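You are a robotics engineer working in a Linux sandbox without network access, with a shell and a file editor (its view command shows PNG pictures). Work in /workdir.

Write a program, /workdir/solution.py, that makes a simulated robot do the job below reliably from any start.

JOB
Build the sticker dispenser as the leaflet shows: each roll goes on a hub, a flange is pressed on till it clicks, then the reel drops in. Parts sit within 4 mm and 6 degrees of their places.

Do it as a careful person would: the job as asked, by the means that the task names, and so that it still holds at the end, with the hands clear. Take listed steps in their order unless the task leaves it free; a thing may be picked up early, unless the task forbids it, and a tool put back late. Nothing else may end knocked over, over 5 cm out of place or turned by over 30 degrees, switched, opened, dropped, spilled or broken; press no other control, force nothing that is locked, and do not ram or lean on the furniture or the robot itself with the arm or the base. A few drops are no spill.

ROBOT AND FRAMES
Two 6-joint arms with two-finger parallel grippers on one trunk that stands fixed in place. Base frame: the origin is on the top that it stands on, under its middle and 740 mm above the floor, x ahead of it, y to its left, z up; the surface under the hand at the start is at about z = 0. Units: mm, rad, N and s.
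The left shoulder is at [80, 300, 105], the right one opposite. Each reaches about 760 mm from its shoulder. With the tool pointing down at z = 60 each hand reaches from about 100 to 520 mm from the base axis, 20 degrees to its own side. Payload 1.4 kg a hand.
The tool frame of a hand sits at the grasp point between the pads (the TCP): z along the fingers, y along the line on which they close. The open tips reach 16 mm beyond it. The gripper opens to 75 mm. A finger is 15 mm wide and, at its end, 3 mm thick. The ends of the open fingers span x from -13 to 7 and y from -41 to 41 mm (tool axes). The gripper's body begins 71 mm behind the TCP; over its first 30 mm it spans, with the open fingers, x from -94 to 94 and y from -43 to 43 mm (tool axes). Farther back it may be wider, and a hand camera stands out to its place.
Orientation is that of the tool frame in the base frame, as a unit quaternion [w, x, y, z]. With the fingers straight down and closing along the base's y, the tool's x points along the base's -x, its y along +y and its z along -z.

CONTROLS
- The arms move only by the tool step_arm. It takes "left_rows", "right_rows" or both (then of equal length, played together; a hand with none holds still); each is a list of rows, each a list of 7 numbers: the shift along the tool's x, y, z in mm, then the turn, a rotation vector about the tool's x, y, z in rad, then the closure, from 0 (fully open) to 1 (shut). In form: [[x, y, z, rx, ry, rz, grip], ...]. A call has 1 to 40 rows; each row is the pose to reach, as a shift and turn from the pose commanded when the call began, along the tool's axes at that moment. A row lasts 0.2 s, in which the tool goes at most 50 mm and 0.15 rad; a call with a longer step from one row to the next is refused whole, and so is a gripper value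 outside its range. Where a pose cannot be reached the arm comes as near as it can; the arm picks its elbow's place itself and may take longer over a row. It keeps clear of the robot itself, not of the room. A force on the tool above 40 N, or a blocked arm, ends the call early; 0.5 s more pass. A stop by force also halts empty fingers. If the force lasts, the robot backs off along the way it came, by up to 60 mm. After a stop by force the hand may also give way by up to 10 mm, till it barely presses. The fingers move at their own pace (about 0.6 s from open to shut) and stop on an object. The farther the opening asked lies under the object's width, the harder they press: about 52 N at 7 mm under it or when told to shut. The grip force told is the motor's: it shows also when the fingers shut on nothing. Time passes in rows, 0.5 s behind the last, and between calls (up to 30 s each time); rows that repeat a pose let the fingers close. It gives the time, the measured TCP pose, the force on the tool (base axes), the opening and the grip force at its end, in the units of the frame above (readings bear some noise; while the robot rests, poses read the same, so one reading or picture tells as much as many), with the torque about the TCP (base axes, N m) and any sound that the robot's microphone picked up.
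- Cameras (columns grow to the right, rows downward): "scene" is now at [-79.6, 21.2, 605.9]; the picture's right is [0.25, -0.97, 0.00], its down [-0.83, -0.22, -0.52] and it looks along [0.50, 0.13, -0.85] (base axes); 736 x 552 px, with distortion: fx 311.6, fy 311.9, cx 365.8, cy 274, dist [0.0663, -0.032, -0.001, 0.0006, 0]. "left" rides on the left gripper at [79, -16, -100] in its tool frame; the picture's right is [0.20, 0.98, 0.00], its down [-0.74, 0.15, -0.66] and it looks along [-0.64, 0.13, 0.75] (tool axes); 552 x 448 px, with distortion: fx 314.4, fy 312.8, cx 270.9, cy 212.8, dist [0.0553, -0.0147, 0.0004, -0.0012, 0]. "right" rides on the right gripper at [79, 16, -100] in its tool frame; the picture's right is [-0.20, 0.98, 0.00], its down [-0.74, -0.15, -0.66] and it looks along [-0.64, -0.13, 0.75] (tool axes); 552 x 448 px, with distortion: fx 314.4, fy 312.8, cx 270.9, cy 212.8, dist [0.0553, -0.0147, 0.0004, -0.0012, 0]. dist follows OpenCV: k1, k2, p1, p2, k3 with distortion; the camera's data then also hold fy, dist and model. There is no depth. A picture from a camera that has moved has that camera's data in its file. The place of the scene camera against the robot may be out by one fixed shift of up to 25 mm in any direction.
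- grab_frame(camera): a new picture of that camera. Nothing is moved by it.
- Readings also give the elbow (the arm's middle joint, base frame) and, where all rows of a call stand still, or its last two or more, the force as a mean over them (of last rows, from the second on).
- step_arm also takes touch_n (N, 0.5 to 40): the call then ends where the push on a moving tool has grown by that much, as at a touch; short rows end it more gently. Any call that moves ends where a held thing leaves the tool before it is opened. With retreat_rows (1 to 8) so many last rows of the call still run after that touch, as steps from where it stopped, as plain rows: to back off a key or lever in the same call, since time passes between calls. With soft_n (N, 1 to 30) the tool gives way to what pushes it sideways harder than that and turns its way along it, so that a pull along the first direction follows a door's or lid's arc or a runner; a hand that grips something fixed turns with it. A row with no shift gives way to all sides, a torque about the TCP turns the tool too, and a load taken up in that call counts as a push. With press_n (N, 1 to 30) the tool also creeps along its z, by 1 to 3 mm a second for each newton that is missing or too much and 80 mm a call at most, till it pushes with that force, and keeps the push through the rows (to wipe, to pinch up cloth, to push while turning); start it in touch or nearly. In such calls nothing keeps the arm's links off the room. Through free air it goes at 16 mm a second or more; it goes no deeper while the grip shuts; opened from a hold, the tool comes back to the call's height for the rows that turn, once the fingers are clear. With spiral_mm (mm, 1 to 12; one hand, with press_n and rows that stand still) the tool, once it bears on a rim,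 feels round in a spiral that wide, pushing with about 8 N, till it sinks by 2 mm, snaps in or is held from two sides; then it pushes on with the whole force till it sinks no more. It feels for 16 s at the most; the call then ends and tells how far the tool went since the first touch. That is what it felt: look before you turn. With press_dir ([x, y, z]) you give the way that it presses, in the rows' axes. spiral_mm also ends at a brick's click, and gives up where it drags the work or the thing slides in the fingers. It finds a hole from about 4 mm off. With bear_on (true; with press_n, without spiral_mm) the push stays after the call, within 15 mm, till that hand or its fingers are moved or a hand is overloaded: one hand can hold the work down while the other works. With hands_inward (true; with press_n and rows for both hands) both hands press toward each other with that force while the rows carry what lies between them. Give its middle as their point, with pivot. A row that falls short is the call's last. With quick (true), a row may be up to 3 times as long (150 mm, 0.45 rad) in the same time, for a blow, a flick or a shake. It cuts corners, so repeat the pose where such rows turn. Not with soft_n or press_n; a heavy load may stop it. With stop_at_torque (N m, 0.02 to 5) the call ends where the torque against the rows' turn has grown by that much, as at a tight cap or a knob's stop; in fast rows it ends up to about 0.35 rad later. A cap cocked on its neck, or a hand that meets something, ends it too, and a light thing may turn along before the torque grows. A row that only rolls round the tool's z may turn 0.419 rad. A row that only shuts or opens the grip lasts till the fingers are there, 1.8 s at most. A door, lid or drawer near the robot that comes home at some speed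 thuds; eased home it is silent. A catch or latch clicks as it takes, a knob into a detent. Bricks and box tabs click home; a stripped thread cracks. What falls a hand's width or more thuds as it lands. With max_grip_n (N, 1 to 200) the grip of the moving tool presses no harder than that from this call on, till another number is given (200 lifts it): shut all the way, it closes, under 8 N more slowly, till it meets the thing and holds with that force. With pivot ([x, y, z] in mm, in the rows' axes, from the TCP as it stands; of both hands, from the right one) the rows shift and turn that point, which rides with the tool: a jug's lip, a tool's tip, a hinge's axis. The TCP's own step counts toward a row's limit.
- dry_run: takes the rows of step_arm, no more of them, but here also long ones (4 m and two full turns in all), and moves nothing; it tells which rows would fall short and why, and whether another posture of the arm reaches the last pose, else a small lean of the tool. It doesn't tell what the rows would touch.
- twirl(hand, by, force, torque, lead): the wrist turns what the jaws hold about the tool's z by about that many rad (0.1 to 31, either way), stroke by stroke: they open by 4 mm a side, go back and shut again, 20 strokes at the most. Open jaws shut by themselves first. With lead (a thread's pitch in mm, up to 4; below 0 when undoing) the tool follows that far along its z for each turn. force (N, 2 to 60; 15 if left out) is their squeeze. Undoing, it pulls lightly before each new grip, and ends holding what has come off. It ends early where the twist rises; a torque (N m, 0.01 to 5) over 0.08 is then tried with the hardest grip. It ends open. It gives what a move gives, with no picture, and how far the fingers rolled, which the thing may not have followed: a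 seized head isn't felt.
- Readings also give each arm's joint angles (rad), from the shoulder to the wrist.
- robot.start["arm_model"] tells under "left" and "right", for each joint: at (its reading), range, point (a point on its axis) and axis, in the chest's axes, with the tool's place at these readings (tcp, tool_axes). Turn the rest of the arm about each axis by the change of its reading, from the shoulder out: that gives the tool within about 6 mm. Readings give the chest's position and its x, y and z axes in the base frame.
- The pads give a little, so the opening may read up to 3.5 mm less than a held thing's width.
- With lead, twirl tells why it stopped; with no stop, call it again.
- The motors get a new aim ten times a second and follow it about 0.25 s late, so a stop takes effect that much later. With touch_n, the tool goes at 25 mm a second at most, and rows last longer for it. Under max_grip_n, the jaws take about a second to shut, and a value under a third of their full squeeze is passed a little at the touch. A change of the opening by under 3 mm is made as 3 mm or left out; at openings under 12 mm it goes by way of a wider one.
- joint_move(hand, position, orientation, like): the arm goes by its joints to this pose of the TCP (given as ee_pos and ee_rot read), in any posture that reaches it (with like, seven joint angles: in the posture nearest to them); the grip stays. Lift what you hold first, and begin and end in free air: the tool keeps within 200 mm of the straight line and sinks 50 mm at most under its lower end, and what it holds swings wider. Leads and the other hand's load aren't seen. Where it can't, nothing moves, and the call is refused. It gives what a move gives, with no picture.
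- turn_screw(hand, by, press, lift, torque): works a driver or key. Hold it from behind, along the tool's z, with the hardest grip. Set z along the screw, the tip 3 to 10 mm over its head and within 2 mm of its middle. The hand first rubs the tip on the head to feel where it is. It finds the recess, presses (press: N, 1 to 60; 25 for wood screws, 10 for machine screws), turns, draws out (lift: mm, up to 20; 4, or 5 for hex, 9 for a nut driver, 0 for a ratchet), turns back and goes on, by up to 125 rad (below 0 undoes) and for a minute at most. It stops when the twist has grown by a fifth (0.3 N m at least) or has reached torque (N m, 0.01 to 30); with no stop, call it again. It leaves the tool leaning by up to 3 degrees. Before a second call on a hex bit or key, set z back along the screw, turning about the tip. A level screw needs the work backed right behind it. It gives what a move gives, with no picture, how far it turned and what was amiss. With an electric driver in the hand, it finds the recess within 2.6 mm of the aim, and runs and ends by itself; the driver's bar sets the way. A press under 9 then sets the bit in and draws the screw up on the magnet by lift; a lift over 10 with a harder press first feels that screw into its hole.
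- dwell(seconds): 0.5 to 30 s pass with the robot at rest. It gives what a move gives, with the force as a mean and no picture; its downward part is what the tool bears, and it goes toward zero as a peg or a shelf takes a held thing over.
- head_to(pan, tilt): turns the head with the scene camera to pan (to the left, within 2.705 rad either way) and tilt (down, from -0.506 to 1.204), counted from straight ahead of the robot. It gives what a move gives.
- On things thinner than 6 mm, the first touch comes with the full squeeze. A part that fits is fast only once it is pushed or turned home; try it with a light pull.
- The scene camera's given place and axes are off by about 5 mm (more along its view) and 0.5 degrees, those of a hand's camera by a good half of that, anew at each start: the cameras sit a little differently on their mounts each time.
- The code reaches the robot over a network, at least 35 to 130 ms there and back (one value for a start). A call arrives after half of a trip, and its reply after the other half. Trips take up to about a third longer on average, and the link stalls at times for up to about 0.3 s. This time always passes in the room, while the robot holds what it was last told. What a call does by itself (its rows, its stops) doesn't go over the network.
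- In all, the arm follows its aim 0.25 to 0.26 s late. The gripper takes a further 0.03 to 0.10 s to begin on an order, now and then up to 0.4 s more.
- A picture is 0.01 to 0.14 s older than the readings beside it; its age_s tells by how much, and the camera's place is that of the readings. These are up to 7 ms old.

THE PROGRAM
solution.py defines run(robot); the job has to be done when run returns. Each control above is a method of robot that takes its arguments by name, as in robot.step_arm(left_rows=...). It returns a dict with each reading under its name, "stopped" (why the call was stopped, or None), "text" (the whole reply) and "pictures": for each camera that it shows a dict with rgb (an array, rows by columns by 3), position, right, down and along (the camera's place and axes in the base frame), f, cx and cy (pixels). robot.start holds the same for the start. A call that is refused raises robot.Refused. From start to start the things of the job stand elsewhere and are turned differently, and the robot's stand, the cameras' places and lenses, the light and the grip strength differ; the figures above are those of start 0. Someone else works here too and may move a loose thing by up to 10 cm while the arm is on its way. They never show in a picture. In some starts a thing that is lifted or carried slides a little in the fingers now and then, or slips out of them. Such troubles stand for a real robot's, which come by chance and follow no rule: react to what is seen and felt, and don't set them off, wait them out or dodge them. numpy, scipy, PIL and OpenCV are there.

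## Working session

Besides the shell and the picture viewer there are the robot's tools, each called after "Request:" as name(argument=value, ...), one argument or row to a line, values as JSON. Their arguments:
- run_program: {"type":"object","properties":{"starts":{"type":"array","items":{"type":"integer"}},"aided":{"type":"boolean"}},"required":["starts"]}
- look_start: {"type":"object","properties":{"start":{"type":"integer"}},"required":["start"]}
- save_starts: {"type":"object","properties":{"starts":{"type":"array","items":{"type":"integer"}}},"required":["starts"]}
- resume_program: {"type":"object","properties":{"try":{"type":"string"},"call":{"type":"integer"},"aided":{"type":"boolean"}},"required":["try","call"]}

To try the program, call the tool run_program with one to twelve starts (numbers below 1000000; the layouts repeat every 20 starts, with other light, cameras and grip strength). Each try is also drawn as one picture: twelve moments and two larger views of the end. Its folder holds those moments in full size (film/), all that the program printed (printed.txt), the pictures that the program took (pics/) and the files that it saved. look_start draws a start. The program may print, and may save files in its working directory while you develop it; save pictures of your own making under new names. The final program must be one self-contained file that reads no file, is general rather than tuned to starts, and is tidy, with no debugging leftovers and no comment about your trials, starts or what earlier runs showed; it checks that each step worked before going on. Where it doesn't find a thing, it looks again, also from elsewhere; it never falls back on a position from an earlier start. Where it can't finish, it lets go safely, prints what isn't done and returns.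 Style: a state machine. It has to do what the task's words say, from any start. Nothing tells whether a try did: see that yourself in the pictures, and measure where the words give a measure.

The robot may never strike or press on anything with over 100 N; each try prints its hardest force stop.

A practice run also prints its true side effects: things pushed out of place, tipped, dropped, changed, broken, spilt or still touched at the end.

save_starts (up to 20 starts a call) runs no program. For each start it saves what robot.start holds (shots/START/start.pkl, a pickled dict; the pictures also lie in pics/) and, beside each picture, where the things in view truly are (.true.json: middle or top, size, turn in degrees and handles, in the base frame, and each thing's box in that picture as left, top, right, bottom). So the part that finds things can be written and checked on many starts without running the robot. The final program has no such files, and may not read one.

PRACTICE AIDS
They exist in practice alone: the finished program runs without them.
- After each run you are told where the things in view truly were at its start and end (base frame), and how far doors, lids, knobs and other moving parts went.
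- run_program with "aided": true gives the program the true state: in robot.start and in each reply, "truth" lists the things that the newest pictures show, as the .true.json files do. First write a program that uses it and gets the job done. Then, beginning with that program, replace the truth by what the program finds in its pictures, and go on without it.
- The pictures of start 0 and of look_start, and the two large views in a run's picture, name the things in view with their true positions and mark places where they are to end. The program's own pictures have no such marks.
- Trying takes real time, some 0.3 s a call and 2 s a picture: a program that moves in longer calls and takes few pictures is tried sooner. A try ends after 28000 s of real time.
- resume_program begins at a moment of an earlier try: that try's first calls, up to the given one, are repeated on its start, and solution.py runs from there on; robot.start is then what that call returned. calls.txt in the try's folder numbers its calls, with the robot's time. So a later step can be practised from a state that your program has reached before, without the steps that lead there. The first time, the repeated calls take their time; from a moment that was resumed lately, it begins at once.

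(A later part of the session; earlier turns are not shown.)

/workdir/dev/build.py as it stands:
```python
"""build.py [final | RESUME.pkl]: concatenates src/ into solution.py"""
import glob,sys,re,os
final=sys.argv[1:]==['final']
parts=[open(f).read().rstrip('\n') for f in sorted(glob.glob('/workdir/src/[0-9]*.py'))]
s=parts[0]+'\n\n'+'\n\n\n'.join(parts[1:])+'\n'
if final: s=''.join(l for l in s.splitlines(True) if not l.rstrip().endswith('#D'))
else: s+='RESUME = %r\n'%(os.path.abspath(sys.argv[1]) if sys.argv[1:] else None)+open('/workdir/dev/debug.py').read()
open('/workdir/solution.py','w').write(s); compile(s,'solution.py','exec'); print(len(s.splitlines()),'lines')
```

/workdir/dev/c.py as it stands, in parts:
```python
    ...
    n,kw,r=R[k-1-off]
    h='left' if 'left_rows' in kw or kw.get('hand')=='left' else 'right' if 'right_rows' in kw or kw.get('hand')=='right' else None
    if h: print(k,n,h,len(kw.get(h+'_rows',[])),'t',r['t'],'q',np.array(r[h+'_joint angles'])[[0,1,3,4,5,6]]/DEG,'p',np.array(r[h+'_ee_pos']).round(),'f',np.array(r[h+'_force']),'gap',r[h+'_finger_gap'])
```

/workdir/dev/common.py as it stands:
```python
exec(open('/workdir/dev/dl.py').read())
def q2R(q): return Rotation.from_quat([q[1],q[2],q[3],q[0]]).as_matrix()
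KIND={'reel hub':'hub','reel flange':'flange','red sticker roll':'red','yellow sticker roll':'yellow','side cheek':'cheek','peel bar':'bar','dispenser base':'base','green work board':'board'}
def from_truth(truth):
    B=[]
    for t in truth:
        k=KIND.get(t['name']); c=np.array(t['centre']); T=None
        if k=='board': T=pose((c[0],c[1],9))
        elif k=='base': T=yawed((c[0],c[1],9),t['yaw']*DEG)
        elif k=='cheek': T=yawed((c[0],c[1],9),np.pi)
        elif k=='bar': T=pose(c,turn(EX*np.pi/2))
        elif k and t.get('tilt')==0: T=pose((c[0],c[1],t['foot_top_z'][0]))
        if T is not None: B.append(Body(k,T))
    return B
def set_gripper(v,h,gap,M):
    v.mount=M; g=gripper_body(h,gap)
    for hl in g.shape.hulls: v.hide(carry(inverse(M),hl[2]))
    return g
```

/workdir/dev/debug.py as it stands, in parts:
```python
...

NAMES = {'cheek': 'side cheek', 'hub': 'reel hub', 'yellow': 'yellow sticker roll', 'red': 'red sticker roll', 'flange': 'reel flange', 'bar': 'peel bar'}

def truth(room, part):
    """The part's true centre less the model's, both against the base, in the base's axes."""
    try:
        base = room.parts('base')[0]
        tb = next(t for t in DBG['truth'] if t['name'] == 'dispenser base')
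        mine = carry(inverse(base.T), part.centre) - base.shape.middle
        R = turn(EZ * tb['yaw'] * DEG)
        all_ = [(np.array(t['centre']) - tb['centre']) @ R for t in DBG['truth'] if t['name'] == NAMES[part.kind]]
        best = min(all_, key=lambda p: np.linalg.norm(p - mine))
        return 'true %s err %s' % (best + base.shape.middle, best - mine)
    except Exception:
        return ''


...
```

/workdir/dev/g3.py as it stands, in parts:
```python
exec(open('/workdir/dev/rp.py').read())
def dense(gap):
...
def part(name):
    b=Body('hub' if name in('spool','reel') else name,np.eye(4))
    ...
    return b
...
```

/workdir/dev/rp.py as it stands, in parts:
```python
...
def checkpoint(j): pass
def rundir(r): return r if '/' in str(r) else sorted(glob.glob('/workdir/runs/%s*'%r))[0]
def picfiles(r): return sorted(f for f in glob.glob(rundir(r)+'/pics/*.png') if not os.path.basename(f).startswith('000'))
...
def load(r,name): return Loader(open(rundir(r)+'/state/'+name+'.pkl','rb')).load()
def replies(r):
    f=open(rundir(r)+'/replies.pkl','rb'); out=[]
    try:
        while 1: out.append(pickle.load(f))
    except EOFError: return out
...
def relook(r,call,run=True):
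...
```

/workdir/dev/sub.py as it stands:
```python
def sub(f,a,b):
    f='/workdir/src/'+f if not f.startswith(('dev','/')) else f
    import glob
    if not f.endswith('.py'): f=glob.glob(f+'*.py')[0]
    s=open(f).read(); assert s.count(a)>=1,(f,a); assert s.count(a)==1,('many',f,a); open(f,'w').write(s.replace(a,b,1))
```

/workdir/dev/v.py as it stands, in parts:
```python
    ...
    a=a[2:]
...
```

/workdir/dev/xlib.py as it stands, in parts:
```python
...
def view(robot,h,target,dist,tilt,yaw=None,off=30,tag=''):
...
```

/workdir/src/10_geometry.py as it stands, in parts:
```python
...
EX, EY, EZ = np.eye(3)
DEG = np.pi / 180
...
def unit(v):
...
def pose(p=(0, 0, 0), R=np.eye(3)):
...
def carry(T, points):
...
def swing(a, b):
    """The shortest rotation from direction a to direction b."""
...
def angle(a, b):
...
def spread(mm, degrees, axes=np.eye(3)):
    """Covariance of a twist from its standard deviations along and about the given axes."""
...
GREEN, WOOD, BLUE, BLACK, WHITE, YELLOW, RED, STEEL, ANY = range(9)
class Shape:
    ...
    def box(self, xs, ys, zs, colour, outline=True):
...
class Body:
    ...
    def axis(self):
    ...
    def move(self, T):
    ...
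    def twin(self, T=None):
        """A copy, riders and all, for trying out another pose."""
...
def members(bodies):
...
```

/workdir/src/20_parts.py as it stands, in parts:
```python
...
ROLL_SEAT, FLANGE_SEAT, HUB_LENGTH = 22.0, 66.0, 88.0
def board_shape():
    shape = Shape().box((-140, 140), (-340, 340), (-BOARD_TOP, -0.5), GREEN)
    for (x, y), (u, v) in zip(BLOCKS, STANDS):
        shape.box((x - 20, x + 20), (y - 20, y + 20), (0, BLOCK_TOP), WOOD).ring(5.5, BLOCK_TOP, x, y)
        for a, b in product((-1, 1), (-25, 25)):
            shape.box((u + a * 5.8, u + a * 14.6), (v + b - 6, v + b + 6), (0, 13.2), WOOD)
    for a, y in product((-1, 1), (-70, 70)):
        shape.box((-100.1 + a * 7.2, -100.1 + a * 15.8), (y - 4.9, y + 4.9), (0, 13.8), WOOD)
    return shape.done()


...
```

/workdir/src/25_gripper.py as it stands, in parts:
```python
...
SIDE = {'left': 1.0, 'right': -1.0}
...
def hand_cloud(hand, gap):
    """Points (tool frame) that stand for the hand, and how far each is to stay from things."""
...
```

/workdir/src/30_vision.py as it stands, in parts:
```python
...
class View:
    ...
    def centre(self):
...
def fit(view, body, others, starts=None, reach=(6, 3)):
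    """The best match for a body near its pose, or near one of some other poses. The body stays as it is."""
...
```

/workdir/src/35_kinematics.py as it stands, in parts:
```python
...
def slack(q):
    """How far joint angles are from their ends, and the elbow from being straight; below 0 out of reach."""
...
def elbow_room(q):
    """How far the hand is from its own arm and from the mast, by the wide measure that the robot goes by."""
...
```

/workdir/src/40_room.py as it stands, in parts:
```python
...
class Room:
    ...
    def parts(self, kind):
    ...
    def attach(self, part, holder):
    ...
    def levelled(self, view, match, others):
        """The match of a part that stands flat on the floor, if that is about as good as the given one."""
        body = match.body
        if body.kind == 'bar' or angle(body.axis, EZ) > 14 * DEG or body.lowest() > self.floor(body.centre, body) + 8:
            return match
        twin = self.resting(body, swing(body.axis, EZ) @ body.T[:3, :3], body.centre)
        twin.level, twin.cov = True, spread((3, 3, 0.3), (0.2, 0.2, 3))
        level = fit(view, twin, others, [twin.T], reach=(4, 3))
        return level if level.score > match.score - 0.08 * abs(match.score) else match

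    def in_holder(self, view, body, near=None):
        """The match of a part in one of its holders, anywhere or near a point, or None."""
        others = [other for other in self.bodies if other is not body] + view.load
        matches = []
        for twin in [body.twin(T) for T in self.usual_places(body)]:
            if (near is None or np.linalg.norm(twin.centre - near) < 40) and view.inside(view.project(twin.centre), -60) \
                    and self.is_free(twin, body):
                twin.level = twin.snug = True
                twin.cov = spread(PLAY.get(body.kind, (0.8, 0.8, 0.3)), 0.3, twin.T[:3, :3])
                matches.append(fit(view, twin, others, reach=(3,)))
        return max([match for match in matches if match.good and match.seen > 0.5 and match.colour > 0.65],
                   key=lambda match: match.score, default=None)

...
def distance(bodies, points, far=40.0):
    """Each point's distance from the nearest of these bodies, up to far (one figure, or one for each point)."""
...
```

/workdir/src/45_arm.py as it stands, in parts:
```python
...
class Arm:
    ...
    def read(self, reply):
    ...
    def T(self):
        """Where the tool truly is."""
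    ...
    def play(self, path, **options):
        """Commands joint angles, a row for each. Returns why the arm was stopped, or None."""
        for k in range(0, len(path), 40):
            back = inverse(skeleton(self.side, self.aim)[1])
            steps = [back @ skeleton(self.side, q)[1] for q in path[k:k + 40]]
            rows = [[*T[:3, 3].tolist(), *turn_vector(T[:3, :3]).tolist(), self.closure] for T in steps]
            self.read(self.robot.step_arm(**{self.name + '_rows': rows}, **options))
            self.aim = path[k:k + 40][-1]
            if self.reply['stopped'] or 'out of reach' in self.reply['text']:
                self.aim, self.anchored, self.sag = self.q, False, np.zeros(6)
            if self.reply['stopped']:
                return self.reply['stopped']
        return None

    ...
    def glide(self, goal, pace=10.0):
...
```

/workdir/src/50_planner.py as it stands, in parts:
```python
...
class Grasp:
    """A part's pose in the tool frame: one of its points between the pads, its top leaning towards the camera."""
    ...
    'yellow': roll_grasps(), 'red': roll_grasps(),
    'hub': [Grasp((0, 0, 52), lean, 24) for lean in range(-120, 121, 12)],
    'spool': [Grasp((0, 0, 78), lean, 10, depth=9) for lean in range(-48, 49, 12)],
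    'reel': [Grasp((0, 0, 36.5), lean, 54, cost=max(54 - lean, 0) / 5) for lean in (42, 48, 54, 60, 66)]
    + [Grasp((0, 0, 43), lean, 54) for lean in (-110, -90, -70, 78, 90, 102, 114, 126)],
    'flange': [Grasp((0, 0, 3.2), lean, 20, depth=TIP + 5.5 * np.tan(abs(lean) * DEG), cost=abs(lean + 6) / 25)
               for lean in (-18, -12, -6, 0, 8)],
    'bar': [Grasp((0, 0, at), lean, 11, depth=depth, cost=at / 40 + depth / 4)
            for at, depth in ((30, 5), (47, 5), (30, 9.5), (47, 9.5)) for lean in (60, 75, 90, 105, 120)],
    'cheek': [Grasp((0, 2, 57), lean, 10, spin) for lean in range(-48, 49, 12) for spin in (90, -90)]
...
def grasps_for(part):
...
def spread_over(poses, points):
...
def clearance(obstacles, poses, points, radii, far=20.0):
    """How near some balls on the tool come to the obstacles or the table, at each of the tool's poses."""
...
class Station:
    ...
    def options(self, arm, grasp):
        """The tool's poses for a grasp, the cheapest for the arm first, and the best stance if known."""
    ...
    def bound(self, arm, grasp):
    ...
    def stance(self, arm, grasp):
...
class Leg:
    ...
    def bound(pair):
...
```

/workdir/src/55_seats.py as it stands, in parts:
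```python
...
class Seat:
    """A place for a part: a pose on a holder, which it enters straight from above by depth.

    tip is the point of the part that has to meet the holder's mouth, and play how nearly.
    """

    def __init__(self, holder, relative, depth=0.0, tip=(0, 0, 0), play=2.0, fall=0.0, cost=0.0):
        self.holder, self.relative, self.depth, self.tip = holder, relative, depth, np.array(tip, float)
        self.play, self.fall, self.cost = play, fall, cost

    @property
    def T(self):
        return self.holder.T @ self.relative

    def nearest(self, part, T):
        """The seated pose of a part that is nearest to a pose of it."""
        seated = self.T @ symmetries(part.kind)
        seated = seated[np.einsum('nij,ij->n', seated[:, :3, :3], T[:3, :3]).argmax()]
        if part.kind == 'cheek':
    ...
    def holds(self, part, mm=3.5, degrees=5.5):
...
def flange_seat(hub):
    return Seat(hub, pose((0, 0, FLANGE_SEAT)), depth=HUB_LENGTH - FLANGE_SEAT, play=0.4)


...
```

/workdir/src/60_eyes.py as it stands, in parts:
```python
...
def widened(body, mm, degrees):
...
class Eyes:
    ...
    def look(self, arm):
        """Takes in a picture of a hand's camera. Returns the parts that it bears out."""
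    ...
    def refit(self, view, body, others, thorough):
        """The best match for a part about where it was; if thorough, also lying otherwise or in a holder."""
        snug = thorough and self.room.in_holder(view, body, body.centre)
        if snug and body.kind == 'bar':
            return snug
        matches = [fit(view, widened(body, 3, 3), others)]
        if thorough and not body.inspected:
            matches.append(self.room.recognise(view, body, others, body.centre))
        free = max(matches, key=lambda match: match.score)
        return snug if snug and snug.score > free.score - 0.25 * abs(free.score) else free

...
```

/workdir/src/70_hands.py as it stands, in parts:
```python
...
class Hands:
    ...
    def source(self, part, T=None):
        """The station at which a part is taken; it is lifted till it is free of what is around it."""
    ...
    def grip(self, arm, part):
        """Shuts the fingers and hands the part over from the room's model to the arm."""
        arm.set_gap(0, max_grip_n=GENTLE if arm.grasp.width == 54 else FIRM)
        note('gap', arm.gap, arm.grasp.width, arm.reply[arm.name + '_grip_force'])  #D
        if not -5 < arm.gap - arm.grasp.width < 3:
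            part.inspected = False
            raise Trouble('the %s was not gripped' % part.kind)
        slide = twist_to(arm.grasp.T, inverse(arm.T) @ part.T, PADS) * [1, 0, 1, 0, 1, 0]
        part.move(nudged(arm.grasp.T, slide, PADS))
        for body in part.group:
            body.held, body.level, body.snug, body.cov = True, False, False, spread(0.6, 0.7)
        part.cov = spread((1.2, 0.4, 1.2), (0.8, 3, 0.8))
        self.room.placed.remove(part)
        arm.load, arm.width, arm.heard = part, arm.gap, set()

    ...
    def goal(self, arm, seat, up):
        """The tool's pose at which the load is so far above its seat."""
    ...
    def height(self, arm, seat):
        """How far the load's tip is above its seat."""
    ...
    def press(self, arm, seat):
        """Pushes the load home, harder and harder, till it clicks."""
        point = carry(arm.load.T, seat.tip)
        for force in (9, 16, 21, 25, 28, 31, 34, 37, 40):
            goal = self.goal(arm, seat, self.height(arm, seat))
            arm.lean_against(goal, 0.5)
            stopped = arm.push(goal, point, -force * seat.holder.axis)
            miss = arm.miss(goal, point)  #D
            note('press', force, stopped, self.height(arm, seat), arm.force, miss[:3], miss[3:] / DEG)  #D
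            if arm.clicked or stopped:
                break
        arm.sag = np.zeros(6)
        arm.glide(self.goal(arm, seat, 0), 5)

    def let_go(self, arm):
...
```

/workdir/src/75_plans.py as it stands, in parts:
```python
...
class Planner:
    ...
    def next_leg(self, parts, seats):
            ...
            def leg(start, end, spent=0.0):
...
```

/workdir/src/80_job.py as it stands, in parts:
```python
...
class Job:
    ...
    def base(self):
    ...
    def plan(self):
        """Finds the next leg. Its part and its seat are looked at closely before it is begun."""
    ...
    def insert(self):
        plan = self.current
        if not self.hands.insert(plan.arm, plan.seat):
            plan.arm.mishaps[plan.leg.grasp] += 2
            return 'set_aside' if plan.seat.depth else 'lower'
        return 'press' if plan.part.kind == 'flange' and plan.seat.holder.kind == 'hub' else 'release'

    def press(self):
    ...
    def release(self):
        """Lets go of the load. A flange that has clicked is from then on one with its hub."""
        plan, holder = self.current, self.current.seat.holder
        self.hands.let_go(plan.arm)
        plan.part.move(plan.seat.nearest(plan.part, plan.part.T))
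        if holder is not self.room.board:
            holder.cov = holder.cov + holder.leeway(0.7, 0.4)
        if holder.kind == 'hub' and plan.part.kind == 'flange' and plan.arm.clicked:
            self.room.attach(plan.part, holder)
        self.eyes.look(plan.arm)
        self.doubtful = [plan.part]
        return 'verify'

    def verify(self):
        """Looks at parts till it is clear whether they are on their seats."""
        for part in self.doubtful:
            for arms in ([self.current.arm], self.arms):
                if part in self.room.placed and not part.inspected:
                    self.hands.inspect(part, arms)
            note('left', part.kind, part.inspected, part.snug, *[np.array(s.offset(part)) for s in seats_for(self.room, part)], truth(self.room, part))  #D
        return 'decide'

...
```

View /workdir/pics/a.png

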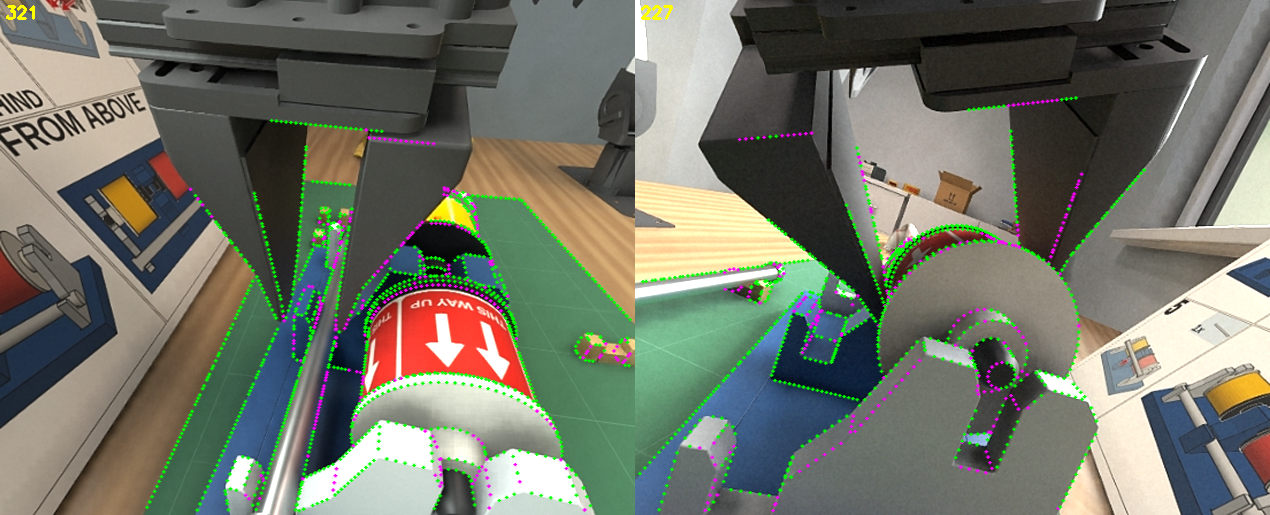

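```bash
cd /workdir && cat > /tmp/a.py <<'EOF'
exec(open('/workdir/dev/rp.py').read())
R=replies('026_start23')
eyes,arm=relook('026_start23',227,False)
aim=arm.aim
for c in (226,228,229,230,232,234,236,237,238,240,241,242,244,245,246,248,249,250,252,254):
    n,kw,r=R[c-1]
    q=np.array(r['right_joint angles'])[[0,1,3,4,5,6]]
    last=kw['right_rows'][-1] if n=='step_arm' else None
    print(c,n[:4],(q/DEG).round(1),'slack %.2f room %.0f'%(slack(q),elbow_room(q)),r['right_force'],np.round(last[:3],1) if last else '',len(kw.get('right_rows',[])))
EOF
python3 /tmp/a.py
```

```text
226 step [ 53.   43.1  59.4  35.3  75.5 -59.8] slack 0.55 room 250 [0.2, -0.3, 1.1] [36.  27.6 35.3] 10
228 step [ 52.6  44.3  57.   37.7  74.7 -60. ] slack 0.50 room 247 [-5.5, -7.0, -3.8] [ 0.3 -0.8 -0.4] 2
229 dwel [ 52.6  44.3  57.   37.7  74.7 -60. ] slack 0.50 room 247 [-2.4, -2.4, -2.0]  0
230 step [ 52.6  45.5  50.7  44.6  74.8 -59.9] slack 0.39 room 236 [-10.0, -12.0, -6.4] [ -8.   -4.9 -13.7] 6
232 step [ 52.9  42.8  58.9  36.2  75.2 -60.5] slack 0.54 room 249 [-3.0, -3.6, -1.8] [0.4 0.3 3.7] 1
234 step [ 53.2  42.1  61.1  33.5  76.4 -59. ] slack 0.58 room 253 [0.9, 0.4, 0.4] [-1.7  4.   4.3] 4
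236 step [ 53.   42.1  60.8  33.3  75.3 -58.5] slack 0.57 room 253 [7.1, 8.1, 2.1] [ 1.8 -1.5  2. ] 2
237 step [ 53.   42.2  60.8  33.5  75.3 -58.8] slack 0.57 room 253 [-2.6, -3.0, -2.6] [-0.4  1.5  0.6] 1
238 step [ 53.   42.1  60.7  33.5  75.3 -58.6] slack 0.57 room 253 [-1.8, -3.3, -3.8] [-1.2 -1.6 -1. ] 1
240 step [ 53.   43.3  58.3  36.   75.3 -58.6] slack 0.53 room 249 [-4.0, -3.7, -3.1] [2.8 1.7 2.6] 1
241 step [ 53.   43.1  59.5  34.8  75.5 -58.2] slack 0.55 room 251 [-2.1, -2.4, -3.0] [-2.  -2.5 -2.9] 2
242 step [ 53.1  43.1  58.4  35.4  75.3 -58.3] slack 0.53 room 250 [-0.5, 0.4, -1.9] [-3.6 -3.7 -2.3] 2
244 step [ 53.   43.9  56.2  37.7  74.7 -59.5] slack 0.49 room 247 [4.6, 5.7, 1.4] [4.7 2.3 2.9] 2
245 step [ 52.9  44.3  55.7  38.   74.7 -59.5] slack 0.48 room 246 [-4.9, -6.5, -3.4] [-0.7 -2.  -0.1] 1
246 step [ 52.7  44.1  55.9  37.8  74.2 -59.5] slack 0.49 room 246 [7.4, 9.3, 0.6] [-0.8  0.5 -1.6] 1
248 step [ 52.5  44.6  54.9  39.   74.3 -59.7] slack 0.47 room 245 [-2.7, -2.7, -2.0] [ 3.5 -0.5  0.7] 1
249 step [ 52.7  44.7  54.5  38.6  74.3 -59.6] slack 0.46 room 245 [1.7, 3.3, 0.1] [-4.6 -1.1 -0.6] 1
250 step [ 52.6  44.7  55.4  38.7  74.3 -59.6] slack 0.48 room 245 [-4.9, -5.3, -3.8] [ 4.3  2.8 -0.4] 1
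252 step [ 52.4  44.7  56.6  37.3  74.  -59.5] slack 0.50 room 247 [0.0, 0.4, 0.6] [5.6 4.  9.7] 8
254 step [ 52.3  44.8  60.6  33.2  73.6 -59.7] slack 0.57 room 252 [-8.6, -10.1, -3.7] [ 8.8 10.6 13.7] 8
```

```bash
cd /workdir && cat > /tmp/e.py <<'EOF'
exec(open('/workdir/dev/sub.py').read())
sub('50','''    'hub': [Grasp((0, 0, 52), lean, 24) for lean in range(-120, 121, 12)],
''','''    'hub': [Grasp((0, 0, 52), lean, 24) for lean in range(-120, 73, 12)] + [Grasp((0, 0, 57), 84, 24, depth=9)],
''')
sub('50','''    'reel': [Grasp((0, 0, 36.5), lean, 54, cost=max(54 - lean, 0) / 5) for lean in (42, 48, 54, 60, 66)]
    + [Grasp((0, 0, 43), lean, 54) for lean in (-110, -90, -70, 78, 90, 102, 114, 126)],
''','''    'reel': [Grasp((0, 0, 36.5), lean, 54, cost=(54 - lean) / 4) for lean in (42, 46, 50, 54)]
    + [Grasp((0, 0, 43), lean, 54, cost=2 * (lean > 90)) for lean in (-110, -90, 66, 78, 90, 102, 114)],
''')
sub('55','''    tip is the point of the part that has to meet the holder's mouth, and play how nearly.
    """

    def __init__(self, holder, relative, depth=0.0, tip=(0, 0, 0), play=2.0, fall=0.0, cost=0.0):
        self.holder, self.relative, self.depth, self.tip = holder, relative, depth, np.array(tip, float)
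        self.play, self.fall, self.cost = play, fall, cost
''','''    tip is the point of the part that has to meet the holder's mouth, and play how nearly.
    A seat with a catch clicks when the part is home. fall is how far above the seat it is let go.
    """

    def __init__(self, holder, relative, depth=0.0, tip=(0, 0, 0), play=2.0, catch=False, cost=0.0):
        self.holder, self.relative, self.depth, self.tip = holder, relative, depth, np.array(tip, float)
        self.play, self.catch, self.cost, self.fall = play, catch, cost, 0.0
''')
sub('55','depth=HUB_LENGTH - FLANGE_SEAT, play=0.4)','depth=HUB_LENGTH - FLANGE_SEAT, play=0.4, catch=True)')
sub('70','''        """Pushes the load home, harder and harder, till it clicks."""
        point = carry(arm.load.T, seat.tip)
        for force in (9, 16, 21, 25, 28, 31, 34, 37, 40):
''','''        """Pushes the load home, harder and harder, till it clicks or, in a seat with no catch, is down."""
        point = carry(arm.load.T, seat.tip)
        for force in (9, 16, 21, 25, 28, 31, 34, 37, 40) if seat.catch else (7, 13):
''')
sub('70','''            if arm.clicked or stopped:
                break
        arm.sag = np.zeros(6)
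        arm.glide(self.goal(arm, seat, 0), 5)
''','''            if stopped or (arm.clicked if seat.catch else self.height(arm, seat) < 0.5):
                break
        arm.sag = np.zeros(6)
        arm.glide(self.goal(arm, seat, 0 if seat.catch else -1), 5)
''')
sub('80','''        return 'press' if plan.part.kind == 'flange' and plan.seat.holder.kind == 'hub' else 'release'
''','''        return 'press' if plan.seat.depth and not plan.seat.fall else 'release'
''')
sub('80','''        if holder.kind == 'hub' and plan.part.kind == 'flange' and plan.arm.clicked:
            self.room.attach(plan.part, holder)
        self.eyes.look(plan.arm)
''','''        if plan.seat.catch and plan.arm.clicked:
            self.room.attach(plan.part, holder)
        self.eyes.look(plan.arm)
        if plan.seat.depth and not plan.seat.holds(plan.part):
            plan.part.inspected = False
''')
sub('80','''            for arms in ([self.current.arm], self.arms):
''','''            for arms in ([self.current.arm] if self.current else self.arms, self.arms):
''')
EOF
python3 /tmp/e.py; grep -n "DEFAULTS" dev/debug.py; cat >> dev/debug.py <<'EOF'


Seat.catch = False
EOF
cat > /tmp/a.py <<'EOF'
exec(open('/workdir/dev/rp.py').read())
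Seat.catch=False
import time
for run,st in (('026_start36','job_plan0309'),('026_start36','job_plan0343'),('026_start33','job_plan0199')):
    j=load(run,st); p=j.parts[0]; print(p.kind,p.centre.round(1),p.axis.round(2),p.inspected)
    src=j.hands.source(p)
    for arm in j.arms:
        print(arm.name,[(g.lean,round(float(src.bound(arm,g)),1) if 0 else round(float(src.options(arm,g)[1][0]),1),round(float(src.stance(arm,g).cost),1)) for g in grasps_for(p) if src.options(arm,g)[1][0]<np.inf])
    t=time.time(); pl=j.planner.next_leg(j.parts,j.seats); print(pl and (pl.arm.name,pl.leg.grasp.lean,pl.cost,pl.seat.T[:3,3]),time.time()-t)
EOF
python3 /tmp/a.py
```

```text
8:DEFAULTS = {'heard': set()}
122:                for k, v in DEFAULTS.items():
bar [ 239.9 -210.5   13.3] [0.2 1.  0.1] True
left [(60, 0.4, inf), (75, 0.1, inf), (90, 0.6, inf), (60, 0.4, inf), (75, 0.1, inf), (90, 0.5, inf), (60, 0.4, inf), (75, 0.1, inf), (90, 0.6, inf), (60, 0.4, inf), (75, 0.1, inf), (90, 0.6, inf)]
right [(90, 2.8, inf), (105, 1.5, inf), (120, 0.8, inf), (90, 2.8, inf), (105, 1.6, inf), (120, 1.2, inf), (60, 0.9, inf), (75, 0.3, inf), (90, 0.1, inf), (105, 0.1, inf), (120, 0.3, inf), (60, 1.0, inf), (75, 0.3, inf), (90, 0.1, inf), (105, 0.1, inf), (120, 0.2, inf)]
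None 2.278465986251831
bar [ 242.2 -217.2   13. ] [0.2 1.  0. ] True
left [(60, 0.5, inf), (75, 0.1, inf), (60, 0.5, inf), (75, 0.2, inf), (90, 0.4, inf), (60, 0.5, inf), (75, 0.1, inf), (90, 0.4, inf)]
right [(120, 2.0, inf), (60, 0.8, inf), (75, 0.2, inf), (90, 0.1, inf), (105, 0.1, inf), (120, 0.2, inf), (60, 0.8, inf), (75, 0.2, inf), (90, 0.1, inf), (105, 0.1, inf), (120, 0.3, inf)]
None 1.679431438446045
hub [ 394.8 -477.6   28.1] [-0.2  0.9 -0.3] True
left []
right [(-96, 2.6, inf), (-84, 2.1, inf), (-72, 1.8, inf), (60, 1.5, inf), (72, 0.9, inf), (84, 0.4, inf)]
None 0.46513891220092773
```

```bash
cd /workdir && cat > /tmp/a.py <<'EOF'
exec(open('/workdir/dev/rp.py').read())
Seat.catch=False
j=load('026_start33','job_plan0199'); p=j.parts[0]; src=j.hands.source(p); arm=j.arms[1]; print(src.rise)
for g in grasps_for(p):
    poses,costs,_=src.options(arm,g)
    for T,c in list(zip(poses,costs))[:4]:
        if c<np.inf:
            out=[]
            for op in (44,35):
                empty=np.array([T @ pose((0, 0, -b)) for b in (0, 10, 22, 36)]); pts,rad=hand_cloud('right',op)
                P=spread_over(empty,pts); d=[(float((distance([o],P,40)-np.tile(rad,4)).min()),o) for o in src.obstacles]; m,o=min(d,key=lambda e:e[0])
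                k=(distance([o],P,40)-np.tile(rad,4)).argmin()
                out.append((round(m,1),o.kind,pts[k%len(pts)].round().tolist(),round(float(clearance(src.part.group,empty,pts,rad,far=3).min()),1)))
            print(g.lean,round(c,1),T[:3,2].round(2),out)
EOF
python3 /tmp/a.py; python3 dev/v.py 026_start36 -s 1.15 -n 2 $(grep "look" runs/026_start36/notes.txt | awk '{n=substr($1,2)+0; if(n>=305&&n<=322) print n}' | head -4)
```

```text
24
-96 2.6 [-0.1 -0.3 -0.9] [(-10.4, 'cheek', [-86.0, -28.0, -69.0], 3.0), (-10.4, 'cheek', [-86.0, -28.0, -69.0], 3.0)]
-84 2.1 [-0.1 -0.5 -0.9] [(-21.8, 'cheek', [-44.0, 0.0, -115.0], 3.0), (-21.8, 'cheek', [-44.0, 0.0, -115.0], 3.0)]
-72 1.8 [-0.1 -0.7 -0.8] [(-37.1, 'cheek', [-44.0, 0.0, -115.0], 3.0), (-37.1, 'cheek', [-44.0, 0.0, -115.0], 3.0)]
60 1.5 [ 0.4 -0.7 -0.6] [(-23.9, 'base', [85.0, 16.0, -108.0], 3.0), (-23.9, 'base', [85.0, 16.0, -108.0], 3.0)]
60 1.5 [ 0.6 -0.6 -0.5] [(-26.4, 'base', [85.0, 16.0, -108.0], 2.6), (-26.4, 'base', [85.0, 16.0, -108.0], 2.6)]
60 1.5 [ 0.2 -0.7 -0.6] [(-25.1, 'base', [85.0, 16.0, -108.0], 3.0), (-25.1, 'base', [85.0, 16.0, -108.0], 3.0)]
72 0.9 [ 0.4 -0.5 -0.7] [(-10.9, 'cheek', [85.0, 16.0, -108.0], 3.0), (-10.9, 'cheek', [85.0, 16.0, -108.0], 3.0)]
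72 1.0 [ 0.2 -0.6 -0.8] [(-13.2, 'cheek', [55.0, 10.0, -125.0], 3.0), (-13.2, 'cheek', [55.0, 10.0, -125.0], 3.0)]
72 1.0 [ 0.6 -0.4 -0.6] [(-17.8, 'cheek', [85.0, 16.0, -108.0], 3.0), (-17.8, 'cheek', [85.0, 16.0, -108.0], 3.0)]
72 1.1 [-0.1 -0.7 -0.8] [(-9.4, 'cheek', [20.0, 5.0, -125.0], 3.0), (-9.4, 'cheek', [20.0, 5.0, -125.0], 3.0)]
84 0.4 [ 0.4 -0.3 -0.8] [(-8.7, 'cheek', [85.0, 16.0, -108.0], 3.0), (-8.7, 'cheek', [85.0, 16.0, -108.0], 3.0)]
84 0.5 [ 0.2 -0.4 -0.9] [(-11.2, 'cheek', [85.0, 16.0, -108.0], 3.0), (-11.2, 'cheek', [85.0, 16.0, -108.0], 3.0)]
84 0.6 [ 0.6 -0.3 -0.7] [(-10.4, 'cheek', [85.0, 16.0, -108.0], 3.0), (-10.4, 'cheek', [85.0, 16.0, -108.0], 3.0)]
84 0.6 [-0.1 -0.5 -0.9] [(-11.1, 'cheek', [55.0, 10.0, -125.0], 3.0), (-11.1, 'cheek', [55.0, 10.0, -125.0], 3.0)]
305 1.1s base+(0.68 0.66 0.88) bar+(0.28 0.47 0.83) hub+(0.90 0.68 0.74)
308 0.5s base+(0.47 0.67 0.85) bar+(0.98 0.78 0.84)
317 0.9s base+(0.78 0.69 0.85) bar+(0.99 0.66 0.78)
321 0.5s base+(0.40 0.64 0.88) bar+(0.97 0.78 0.82)
```

View /workdir/pics/a.png

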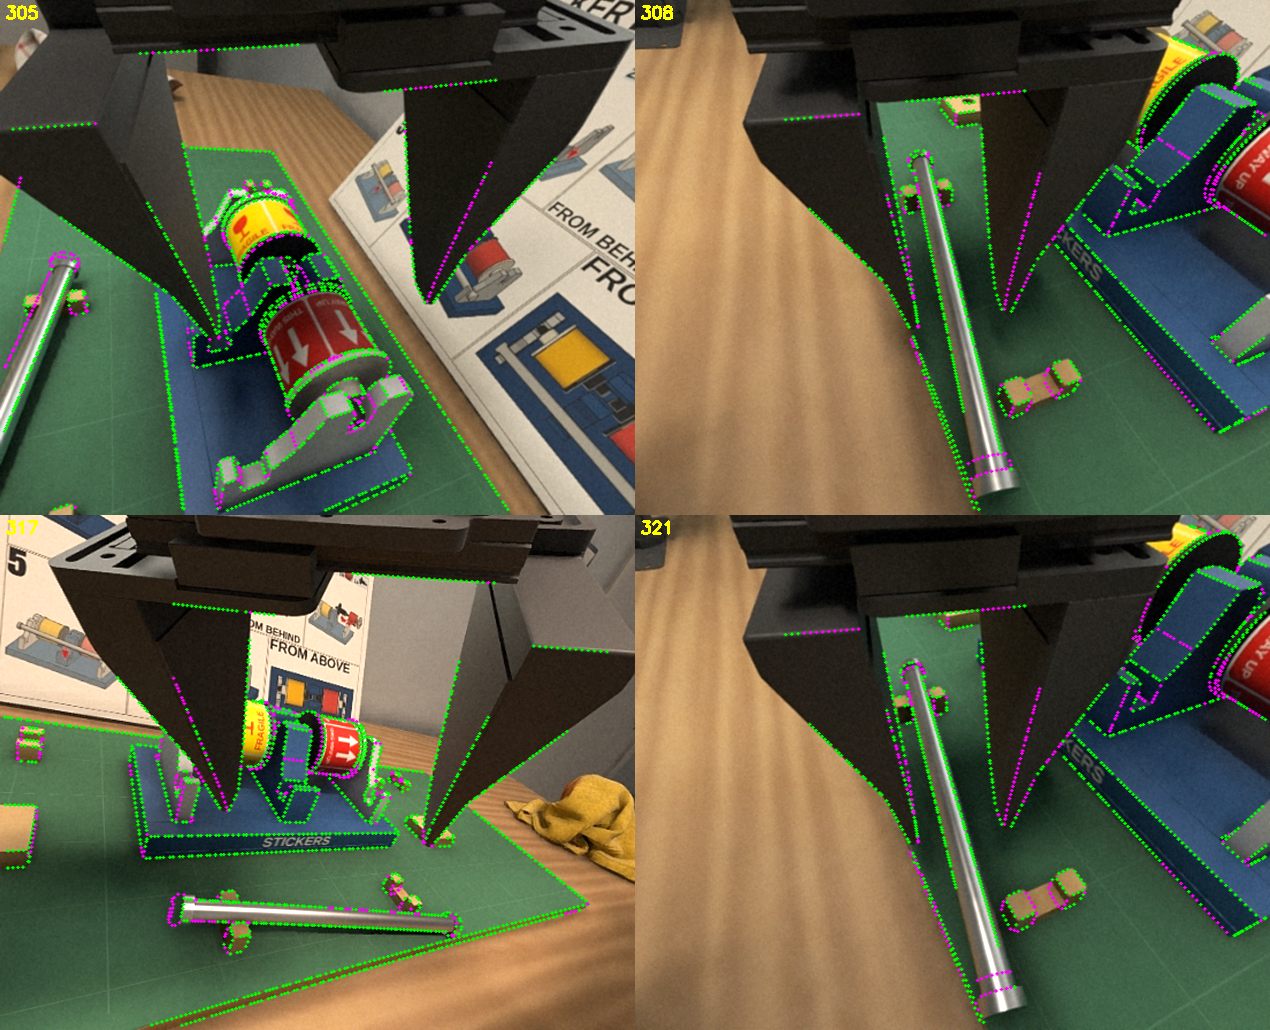

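```bash
cd /workdir && cat > dev/t2.py <<'EOF'
"""t2.py RUN...: things that were not where they started or were left, when first seen elsewhere"""
import sys,re
exec(open('/workdir/dev/rp.py').read())
JOB=set(NAMES.values())|{'dispenser base'}
for run in sorted(sum([glob.glob('/workdir/runs/%s*'%a) for a in sys.argv[1:]],[])):
    if not os.path.exists(run+'/replies.pkl') or not os.path.exists(run+'/state/job_survey0000.pkl'): continue
    R=replies(run); n0=int(run.split('start')[1])%20
    known={}; touched=[]
    for i,(n,kw,r) in enumerate(R):
        for h in SIDE:
            if r.get(h+'_grip_force',0)>12: touched.append(r[h+'_ee_pos'])
        for t in r.get('truth') or []:
            if t['name'] not in JOB: continue
            ks=known.setdefault(t['name'],[]); c=np.array(t['centre'])
            d=min([np.linalg.norm(c-k) for k in ks],default=0)
            full=len(ks)>=(2 if t['name'] in('side cheek','reel hub','reel flange') else 1)
            if not ks or d>9:
                if full and min([np.linalg.norm(c-p) for p in touched],default=999)>70: print(os.path.basename(run),i+1,t['name'],c,'tilt',t.get('tilt'),'from',round(d))
                ks.append(c)
EOF
python3 dev/t2.py 01 02 | awk '{k=$1 $3 $4; if(!(k in s)){s[k]=1; print}}' | cut -c1-120
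```

```text
011_start9 183 red sticker roll [369. 499.  21.] tilt 0 from 13
013_start13 408 reel flange [ 103. -474.   29.] tilt 90 from 104
013_start18 308 reel hub [294. 899. -50.] tilt 58 from 680
013_start18 308 red sticker roll [294. 899. -50.] tilt 60 from 515
013_start18 308 reel flange [270. 897. -35.] tilt 58 from 648
017_start28 54 reel hub [ 389. -147.   47.] tilt 38 from 22
017_start28 185 yellow sticker roll [ 400. -491.   32.] tilt 89 from 203
017_start28 185 reel flange [ 503. -554.   36.] tilt 107 from 436
017_start30 134 yellow sticker roll [-919. -211.  492.] tilt 143 from 1251
017_start30 134 reel hub [-977.   48.  673.] tilt 104 from 1405
017_start30 134 reel flange [-1585.  -518.  1214.] tilt 68 from 2109
017_start32 97 yellow sticker roll [ 354. -191.   30.] tilt 0 from 59
017_start33 647 reel hub [ 262. -143.   36.] tilt 94 from 68
017_start33 647 yellow sticker roll [ 262. -143.   36.] tilt 92 from 68
017_start36 198 reel flange [ 169. -401.    6.] tilt 1 from 49
026_start20 347 reel flange [ 168. -171.    6.] tilt 0 from 61
026_start28 53 reel hub [ 389. -147.   47.] tilt 38 from 22
026_start28 241 reel flange [156. 213.   6.] tilt 0 from 62
026_start33 18 reel hub [ 391. -474.   28.] tilt 111 from 48
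026_start36 155 peel bar [ 241. -218.   29.] tilt 13 from 14
```

```bash
cd /workdir && grep -n "class Body" -A62 src/*.py | cut -d- -f3- | head -80; grep -n "^class Match" -A75 src/30_vision.py | cut -d- -f2-
```

```text
src/10_geometry.py:203:class Body:
    """A shape at a pose in the room, or in the tool frame of the hand that holds it.

    cov is the covariance of its pose. A level body stands flat, a snug one sits in a holder, and
    an inspected one has been seen from near by. Its riders are seated on it and move with it.
    """

    def __init__(self, kind, T, cov=None, shape=None):
        self.kind, self.shape, self.T, self.cov = kind, shape or SHAPES[kind], T, cov
        self.held = self.level = self.snug = self.inspected = False
        self.riders = []

    @property
    def centre(self):
        return carry(self.T, self.shape.middle)

    @property
    def axis(self):
        return self.T[:3, 2]

    @property
    def group(self):
        return [self] + [body for rider in self.riders for body in rider.group]

    def move(self, T):
        change, self.T = T @ inverse(self.T), T
        for body in self.group[1:]:
            body.T = change @ body.T

    def edges(self, eye):
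        """The bar's shaft mirrors what is around it, so in a holder it is known by its collars alone."""
        return self.shape.edges(eye, 100 if self.snug else np.inf)

    def leeway(self, mm, degrees):
        """The covariance of a small move; a part that stands level stays so."""
        if self.held:
            return spread((mm, 0.1 * mm, mm), (0.15 * degrees, degrees, 0.15 * degrees))
        return spread((mm, mm, 0.05 * mm), (0.05 * degrees, 0.05 * degrees, degrees)) if self.level else spread(mm, degrees)

    def twin(self, T=None):
        """A copy, riders and all, for trying out another pose."""
        twin = Body(self.kind, self.T, self.cov, self.shape)
        twin.held, twin.level, twin.snug = self.held, self.level, self.snug
        twin.riders = [rider.twin() for rider in self.riders]
        if T is not None:
            twin.move(T)
        return twin

    def lowest(self):
        return min(body.T[2, 3] + body.shape.lowest(body.T[2, :3]) for body in self.group)


def members(bodies):
    return [member for body in bodies for member in body.group]
295:class Match:
    """How well a picture bears out a body at its pose: by edges, by colour and in all."""

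    def __init__(self, view, body, others):
        self.body, self.T, self.cov = body, body.T, body.cov
        outline = Outline(view, [body], others, spacing=3.0)
        support = outline.support()
        pixels, step = view.mesh(body, 36)
        shape, pixels = pixels.shape[:2], pixels.reshape(-1, 2)
        rays = view.rays(pixels)
        _, own, _ = view.cast(rays, body.group)
        _, colour, which = view.cast(rays, outline.solids)
        shown = (view.inside if body.held else view.shows)(pixels)
        mine = shown & (which >= 0) & (which < len(outline.bodies))
        agree = view.colour_fit(pixels[mine], np.where(body.held & (colour == WHITE), STEEL, colour)[mine])
        masks = np.uint8(own != ANY).reshape(shape)
        wide = 2 * int(max(1, 1.5 / step)) + 1
        inner, outer = (cv2.dilate(masks, np.ones((k, k), np.uint8)).ravel() for k in (wide, wide + 4))
        around = shown & (outer > inner) & np.isin(colour, (ANY, GREEN))
        self.spill = max([view.colour_fit(pixels[around], c).sum() / max(around.sum(), 1)
                          for c in np.unique(own) if c != ANY], default=0)
        self.seen = mine.sum() / max(masks.sum(), 1) * (len(support) >= 8)
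        self.edges, self.colour = support.sum() / max(len(support), 1), agree.sum() / max(len(agree), 1)
        self.score = (support - 0.25).sum() * 3 / (36 * step) + (agree - 0.4).sum() / 290 - self.spill
        self.weakest = min([agree[which[mine] == k].mean() for k in range(len(outline.bodies))
                            if body.riders and (which[mine] == k).sum() > 25], default=1)
        self.hole = hole_contrast(view, body) if body.kind == 'flange' else 1.0
        self.score += 3 * self.seen * self.hole * (body.kind == 'flange')

    @property
    def good(self):
        least = {'hub': 0.3, 'cheek': 0.33, 'bar': 0.25, 'base': 0.4}.get(self.body.kind, 0.45)
        return self.seen > 0.25 and self.edges > least and self.colour > 0.45 and self.edges + self.colour > 0.95

    @property
    def distinct(self):
        return self.good and self.seen > 0.45 and self.spill < 0.35 and self.hole > 0.08 and self.weakest > 0.3


def fit(view, body, others, starts=None, reach=(6, 3)):
    """The best match for a body near its pose, or near one of some other poses. The body stays as it is."""
    matches, others = [], [other for other in others if other is not body]
    for T in starts or candidates(view, body, [body], others):
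        twin = body.twin(T)
        twin.cov = refine(view, [twin], {twin: T if starts else body.T}, others, reach)[1][twin]
        matches.append(Match(view, twin, others))
    return max(matches, key=lambda match: match.score)
```

```bash
cd /workdir && cat > /tmp/e.py <<'EOF'
exec(open('/workdir/dev/sub.py').read())
sub('40','''        body = match.body
        if body.kind == 'bar' or angle(body.axis, EZ) > 14 * DEG or''','''        body = match.body
        if body.kind == 'bar':
            return self.laid_down(view, body.twin(), others)
        if angle(body.axis, EZ) > 14 * DEG or''')
sub('40','''    def in_holder(self, view, body, near=None):
''','''    def laid_down(self, view, bar, others):
        """The match of the bar as it rests on what is under it, since its shine leaves its distance in doubt."""
        along, slopes = np.linspace(-97.5, 97.5, 27), np.linspace(-0.6, 0.6, 241)
        for _ in range(3):
            line = carry(bar.T, np.outer(along, EZ))
            heights = np.arange(0, max(line[:, 2].max(), 0) + 12, 0.5)
            columns = (line[:, None] * [1, 1, 0] + np.outer(heights, EZ)).reshape(-1, 3)
            solid = distance([body for body in members(others) if not body.held], columns, 1) < 0.3
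            ground = (solid.reshape(len(along), -1) * heights).max(1) + np.where(abs(along) > 95, 8, 6)
            middles = (ground - np.outer(slopes, along)).max(1)
            levels = middles.min() + slopes[middles.argmin()] * along[[0, -1]]
            rays = line[[0, -1]] - view.centre
            a, b = view.centre + rays * ((levels - view.centre[2]) / np.minimum(rays[:, 2], -20))[:, None]
            bar.move(pose((a + b) / 2, swing(bar.axis, unit(b - a)) @ bar.T[:3, :3]))
        bar.level, bar.cov = True, spread((3, 3, 0.3), (0.2, 0.2, 2))
        return fit(view, bar, others, [bar.T], reach=(4, 3))

    def in_holder(self, view, body, near=None):
''')
sub('60','''        if snug and body.kind == 'bar':
            return snug
        matches = [fit(view, widened(body, 3, 3), others)]
''','''        if snug and body.kind == 'bar':
            return snug
        matches = [fit(view, widened(body, 3, 3), others)]
        if body.kind == 'bar':
            matches = [self.room.laid_down(view, matches[0].body, others)]
''')
sub('20','''    for a, y in product((-1, 1), (-70, 70)):
        shape.box((-100.1 + a * 7.2, -100.1 + a * 15.8), (y - 4.9, y + 4.9), (0, 13.8), WOOD)
''','''    for a, y in product((-1, 1), (-70, 70)):
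        shape.box((-100.1 + a * 7.2, -100.1 + a * 15.8), (y - 4.9, y + 4.9), (0, 13.8), WOOD)
        shape.box((-100.1, -100.1 + a * 7.2), (y - 4.9, y + 4.9), (0, 8), WOOD, False)
''')
sub('50','''for lean in range(-120, 73, 12)] + [Grasp((0, 0, 57), 84, 24, depth=9)],
    'spool': [Grasp((0, 0, 78), lean, 10, depth=9) for lean in range(-48, 49, 12)],
''','''for lean in range(-120, 73, 12)] + [Grasp((0, 0, 57), 84, 24, depth=9)]
    + [Grasp((0, 0, 2.5), lean, 10, depth=9, cost=2) for lean in (90, 102, 114, 126)],
    'spool': [Grasp((0, 0, 78), lean, 10, depth=9) for lean in range(-108, 49, 12)],
''')
sub('50','''for at, depth in ((30, 5), (47, 5), (30, 9.5), (47, 9.5)) for lean in (60, 75, 90, 105, 120)],''',
'''for at, depth in product((30, 47), (5, 9.5, 11.5)) for lean in (60, 75, 90, 105, 120)],''')
EOF
python3 /tmp/e.py; grep -n "def box" -A12 src/10_geometry.py; python3 dev/g3.py | head -3; cat > /tmp/a.py <<'EOF'
exec(open('/workdir/dev/rp.py').read())
Seat.catch=False
import time
for c in (305,308,317,321,330):
    eyes,arm=relook('026_start36',c,False)
    for b in eyes.room.parts('bar'): b.inspected=False
    t=time.time(); eyes.look(arm); base=eyes.room.parts('base')[0]; off=base.centre-np.array([375,-220,52.])
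    print(c,[(b.centre-off,b.axis.round(2),b.inspected) for b in eyes.room.parts('bar')],round(time.time()-t,1))
j=load('026_start36','job_plan0331'); j.parts[0].move(eyes.room.parts('bar')[0].T)
for j in (j,load('026_start33','job_plan0199')):
    t=time.time(); pl=j.planner.next_leg(j.parts,j.seats); print(pl and (pl.arm.name,pl.leg.grasp.lean,pl.cost,pl.seat.T[:3,3]),time.time()-t)
EOF
python3 /tmp/a.py
```

```text
101:    def box(self, xs, ys, zs, colour, outline=True):
102-        return self.hull(list(product(xs, ys, zs)), colour, outline)
103-
104-    def plate(self, profile, half, colour):
105-        """A wall across x whose top follows a profile of (y, z); it stands on the profile's ends."""
106-        floor = profile[0][1]
107-        for (y0, z0), (y1, z1) in zip(profile, profile[1:]):
108-            if y1 - y0 > 0.01:
109-                side = [(y0, floor), (y0, z0), (y1, z1), (y1, floor)]
110-                self.hull([(x, y, z) for x in (-half, half) for y, z in side], colour)
111-        for a, b in zip(profile, profile[1:] + profile[:1]):
112-            self.lines += [((x, *a), (x, *b)) for x in (-half, half)] + [((-half, *a), (half, *a))]
113-        return self
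yellow []
hub [(90, 2.1, 0.7), (102, 1.6, 0.7), (114, 1.0, -0.2), (126, 0.6, -0.8)]
spool [(-108, 0.1, -0.3)]
305 [(array([ 239.8, -215.3,   26.2]), array([0.2, 1. , 0. ]), False)] 1.4
308 [(array([ 240.8, -217.2,   20.3]), array([0.2, 1. , 0. ]), True)] 0.8
317 [(array([ 241.4, -219.4,   21. ]), array([0.2, 1. , 0. ]), True)] 1.1
321 [(array([ 240.6, -218.1,   20.3]), array([0.2, 1. , 0. ]), True)] 0.7
330 [(array([ 241.6, -219. ,   21. ]), array([0.2, 1. , 0. ]), True)] 1.2
('right', 90, np.float64(10.517275883455435), array([ 341.1, -218.8,   48.4])) 2.463254928588867
('right', 114, np.float64(19.219398608235668), array([404. , -18. ,  43.8])) 0.9101316928863525
```

```bash
cd /workdir && cat > /tmp/e.py <<'EOF'
exec(open('/workdir/dev/sub.py').read())
sub('50','[Grasp((0, 0, 2.5), lean, 10, depth=9, cost=2) for lean in (90, 102, 114, 126)]','[Grasp((0, 0, 2), lean, 10, depth=10, cost=2) for lean in (90, 102, 114)]')
sub('50','for lean in range(-108, 49, 12)]','for lean in range(-96, 49, 12)]')
EOF
python3 /tmp/e.py; ls runs/026_start33/state | grep "019[89]"; python3 dev/build.py runs/026_start33/state/job_decide0198.pkl
```

```text
job_decide0198.pkl
job_plan0199.pkl
job_take0199.pkl
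look0198.pkl
over0199.pkl
2595 lines
```

Request:
resume_program(
  try="026_start33",
  call=198,
  aided=true,
)

```text
start 33: the program ran to its end; ended at 815 s after 309 calls; force stops 0; side effects: none; picture: runs/031_start33/film.png
truly, at the start (base frame, mm): dispenser base middle [375.0, -270.0, 52.0], turned -90.0 degrees; side cheek middle [440.0, -70.0, 49.0], turned 180.0 degrees; reel hub middle [380.0, -58.0, 53.0], turned -98.0 degrees; yellow sticker roll middle [427.0, -625.0, 27.0], turned -156.0 degrees; side cheek middle [440.0, -470.0, 49.0], turned 180.0 degrees; reel hub middle [380.0, -434.0, 53.0], turned -38.0 degrees; red sticker roll middle [438.0, 121.0, 21.0], turned 7.0 degrees; peel bar middle [254.0, -270.0, 23.0], turned -90.0 degrees; reel flange middle [277.0, 60.0, 15.0], turned 84.0 degrees; reel flange middle [255.0, -454.0, 15.0], turned -73.0 degrees; duster middle [282.0, 295.0, 20.0], its own corners [[341.0, 318.0, 1.0], [401.0, 263.0, 24.0], [206.0, 248.0, 1.0], [282.0, 395.0, 1.0]], 23% lying open; yellow t-shirt middle [329.0, -828.0, 32.0], its own corners (two of the hem, then the upper outer ends) [[325.0, -749.0, 1.0], [333.0, -821.0, 1.0], [231.0, -877.0, 1.0], [406.0, -773.0, 1.0]], the middle of its top edge [307.0, -912.0, 5.0], 20% lying open; green work board middle [355.0, -270.0, 12.0], turned -90.0 degrees
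truly, at the end (base frame, mm): dispenser base middle [375.0, -270.0, 52.0], turned -90.0 degrees; side cheek middle [375.0, -357.0, 55.0], turned -90.0 degrees; reel hub middle [391.0, -225.0, 91.0], turned 15.0 degrees; yellow sticker roll middle [391.0, -224.0, 90.0], turned 9.0 degrees; side cheek middle [373.0, -183.0, 61.0], turned -90.0 degrees; reel hub middle [392.0, -317.0, 74.0], turned 180.0 degrees; red sticker roll middle [393.0, -317.0, 73.0], turned 0.0 degrees; peel bar middle [255.0, -272.0, 23.0], turned -91.0 degrees; reel flange middle [388.0, -197.0, 86.0], turned -142.0 degrees; reel flange middle [392.0, -345.0, 74.0], turned 0.0 degrees; duster middle [282.0, 295.0, 20.0], its own corners [[341.0, 318.0, 1.0], [401.0, 263.0, 24.0], [206.0, 248.0, 1.0], [282.0, 395.0, 1.0]], 23% lying open; yellow t-shirt middle [329.0, -828.0, 32.0], its own corners (two of the hem, then the upper outer ends) [[325.0, -749.0, 1.0], [333.0, -821.0, 1.0], [231.0, -877.0, 1.0], [406.0, -773.0, 1.0]], the middle of its top edge [307.0, -912.0, 5.0], 20% lying open
Trouble with the red roll: there is no free way for the left arm.
Trouble with the bar: the bar was not gripped.
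Trouble with the bar: the bar was not gripped.
Trouble with the bar: the bar was not gripped.
Trouble with the bar: the bar was not gripped.
Trouble with the bar: the bar was not gripped.
Not done: the bar and the steps after it.
calls 507 t 815.1 real 478/897
```

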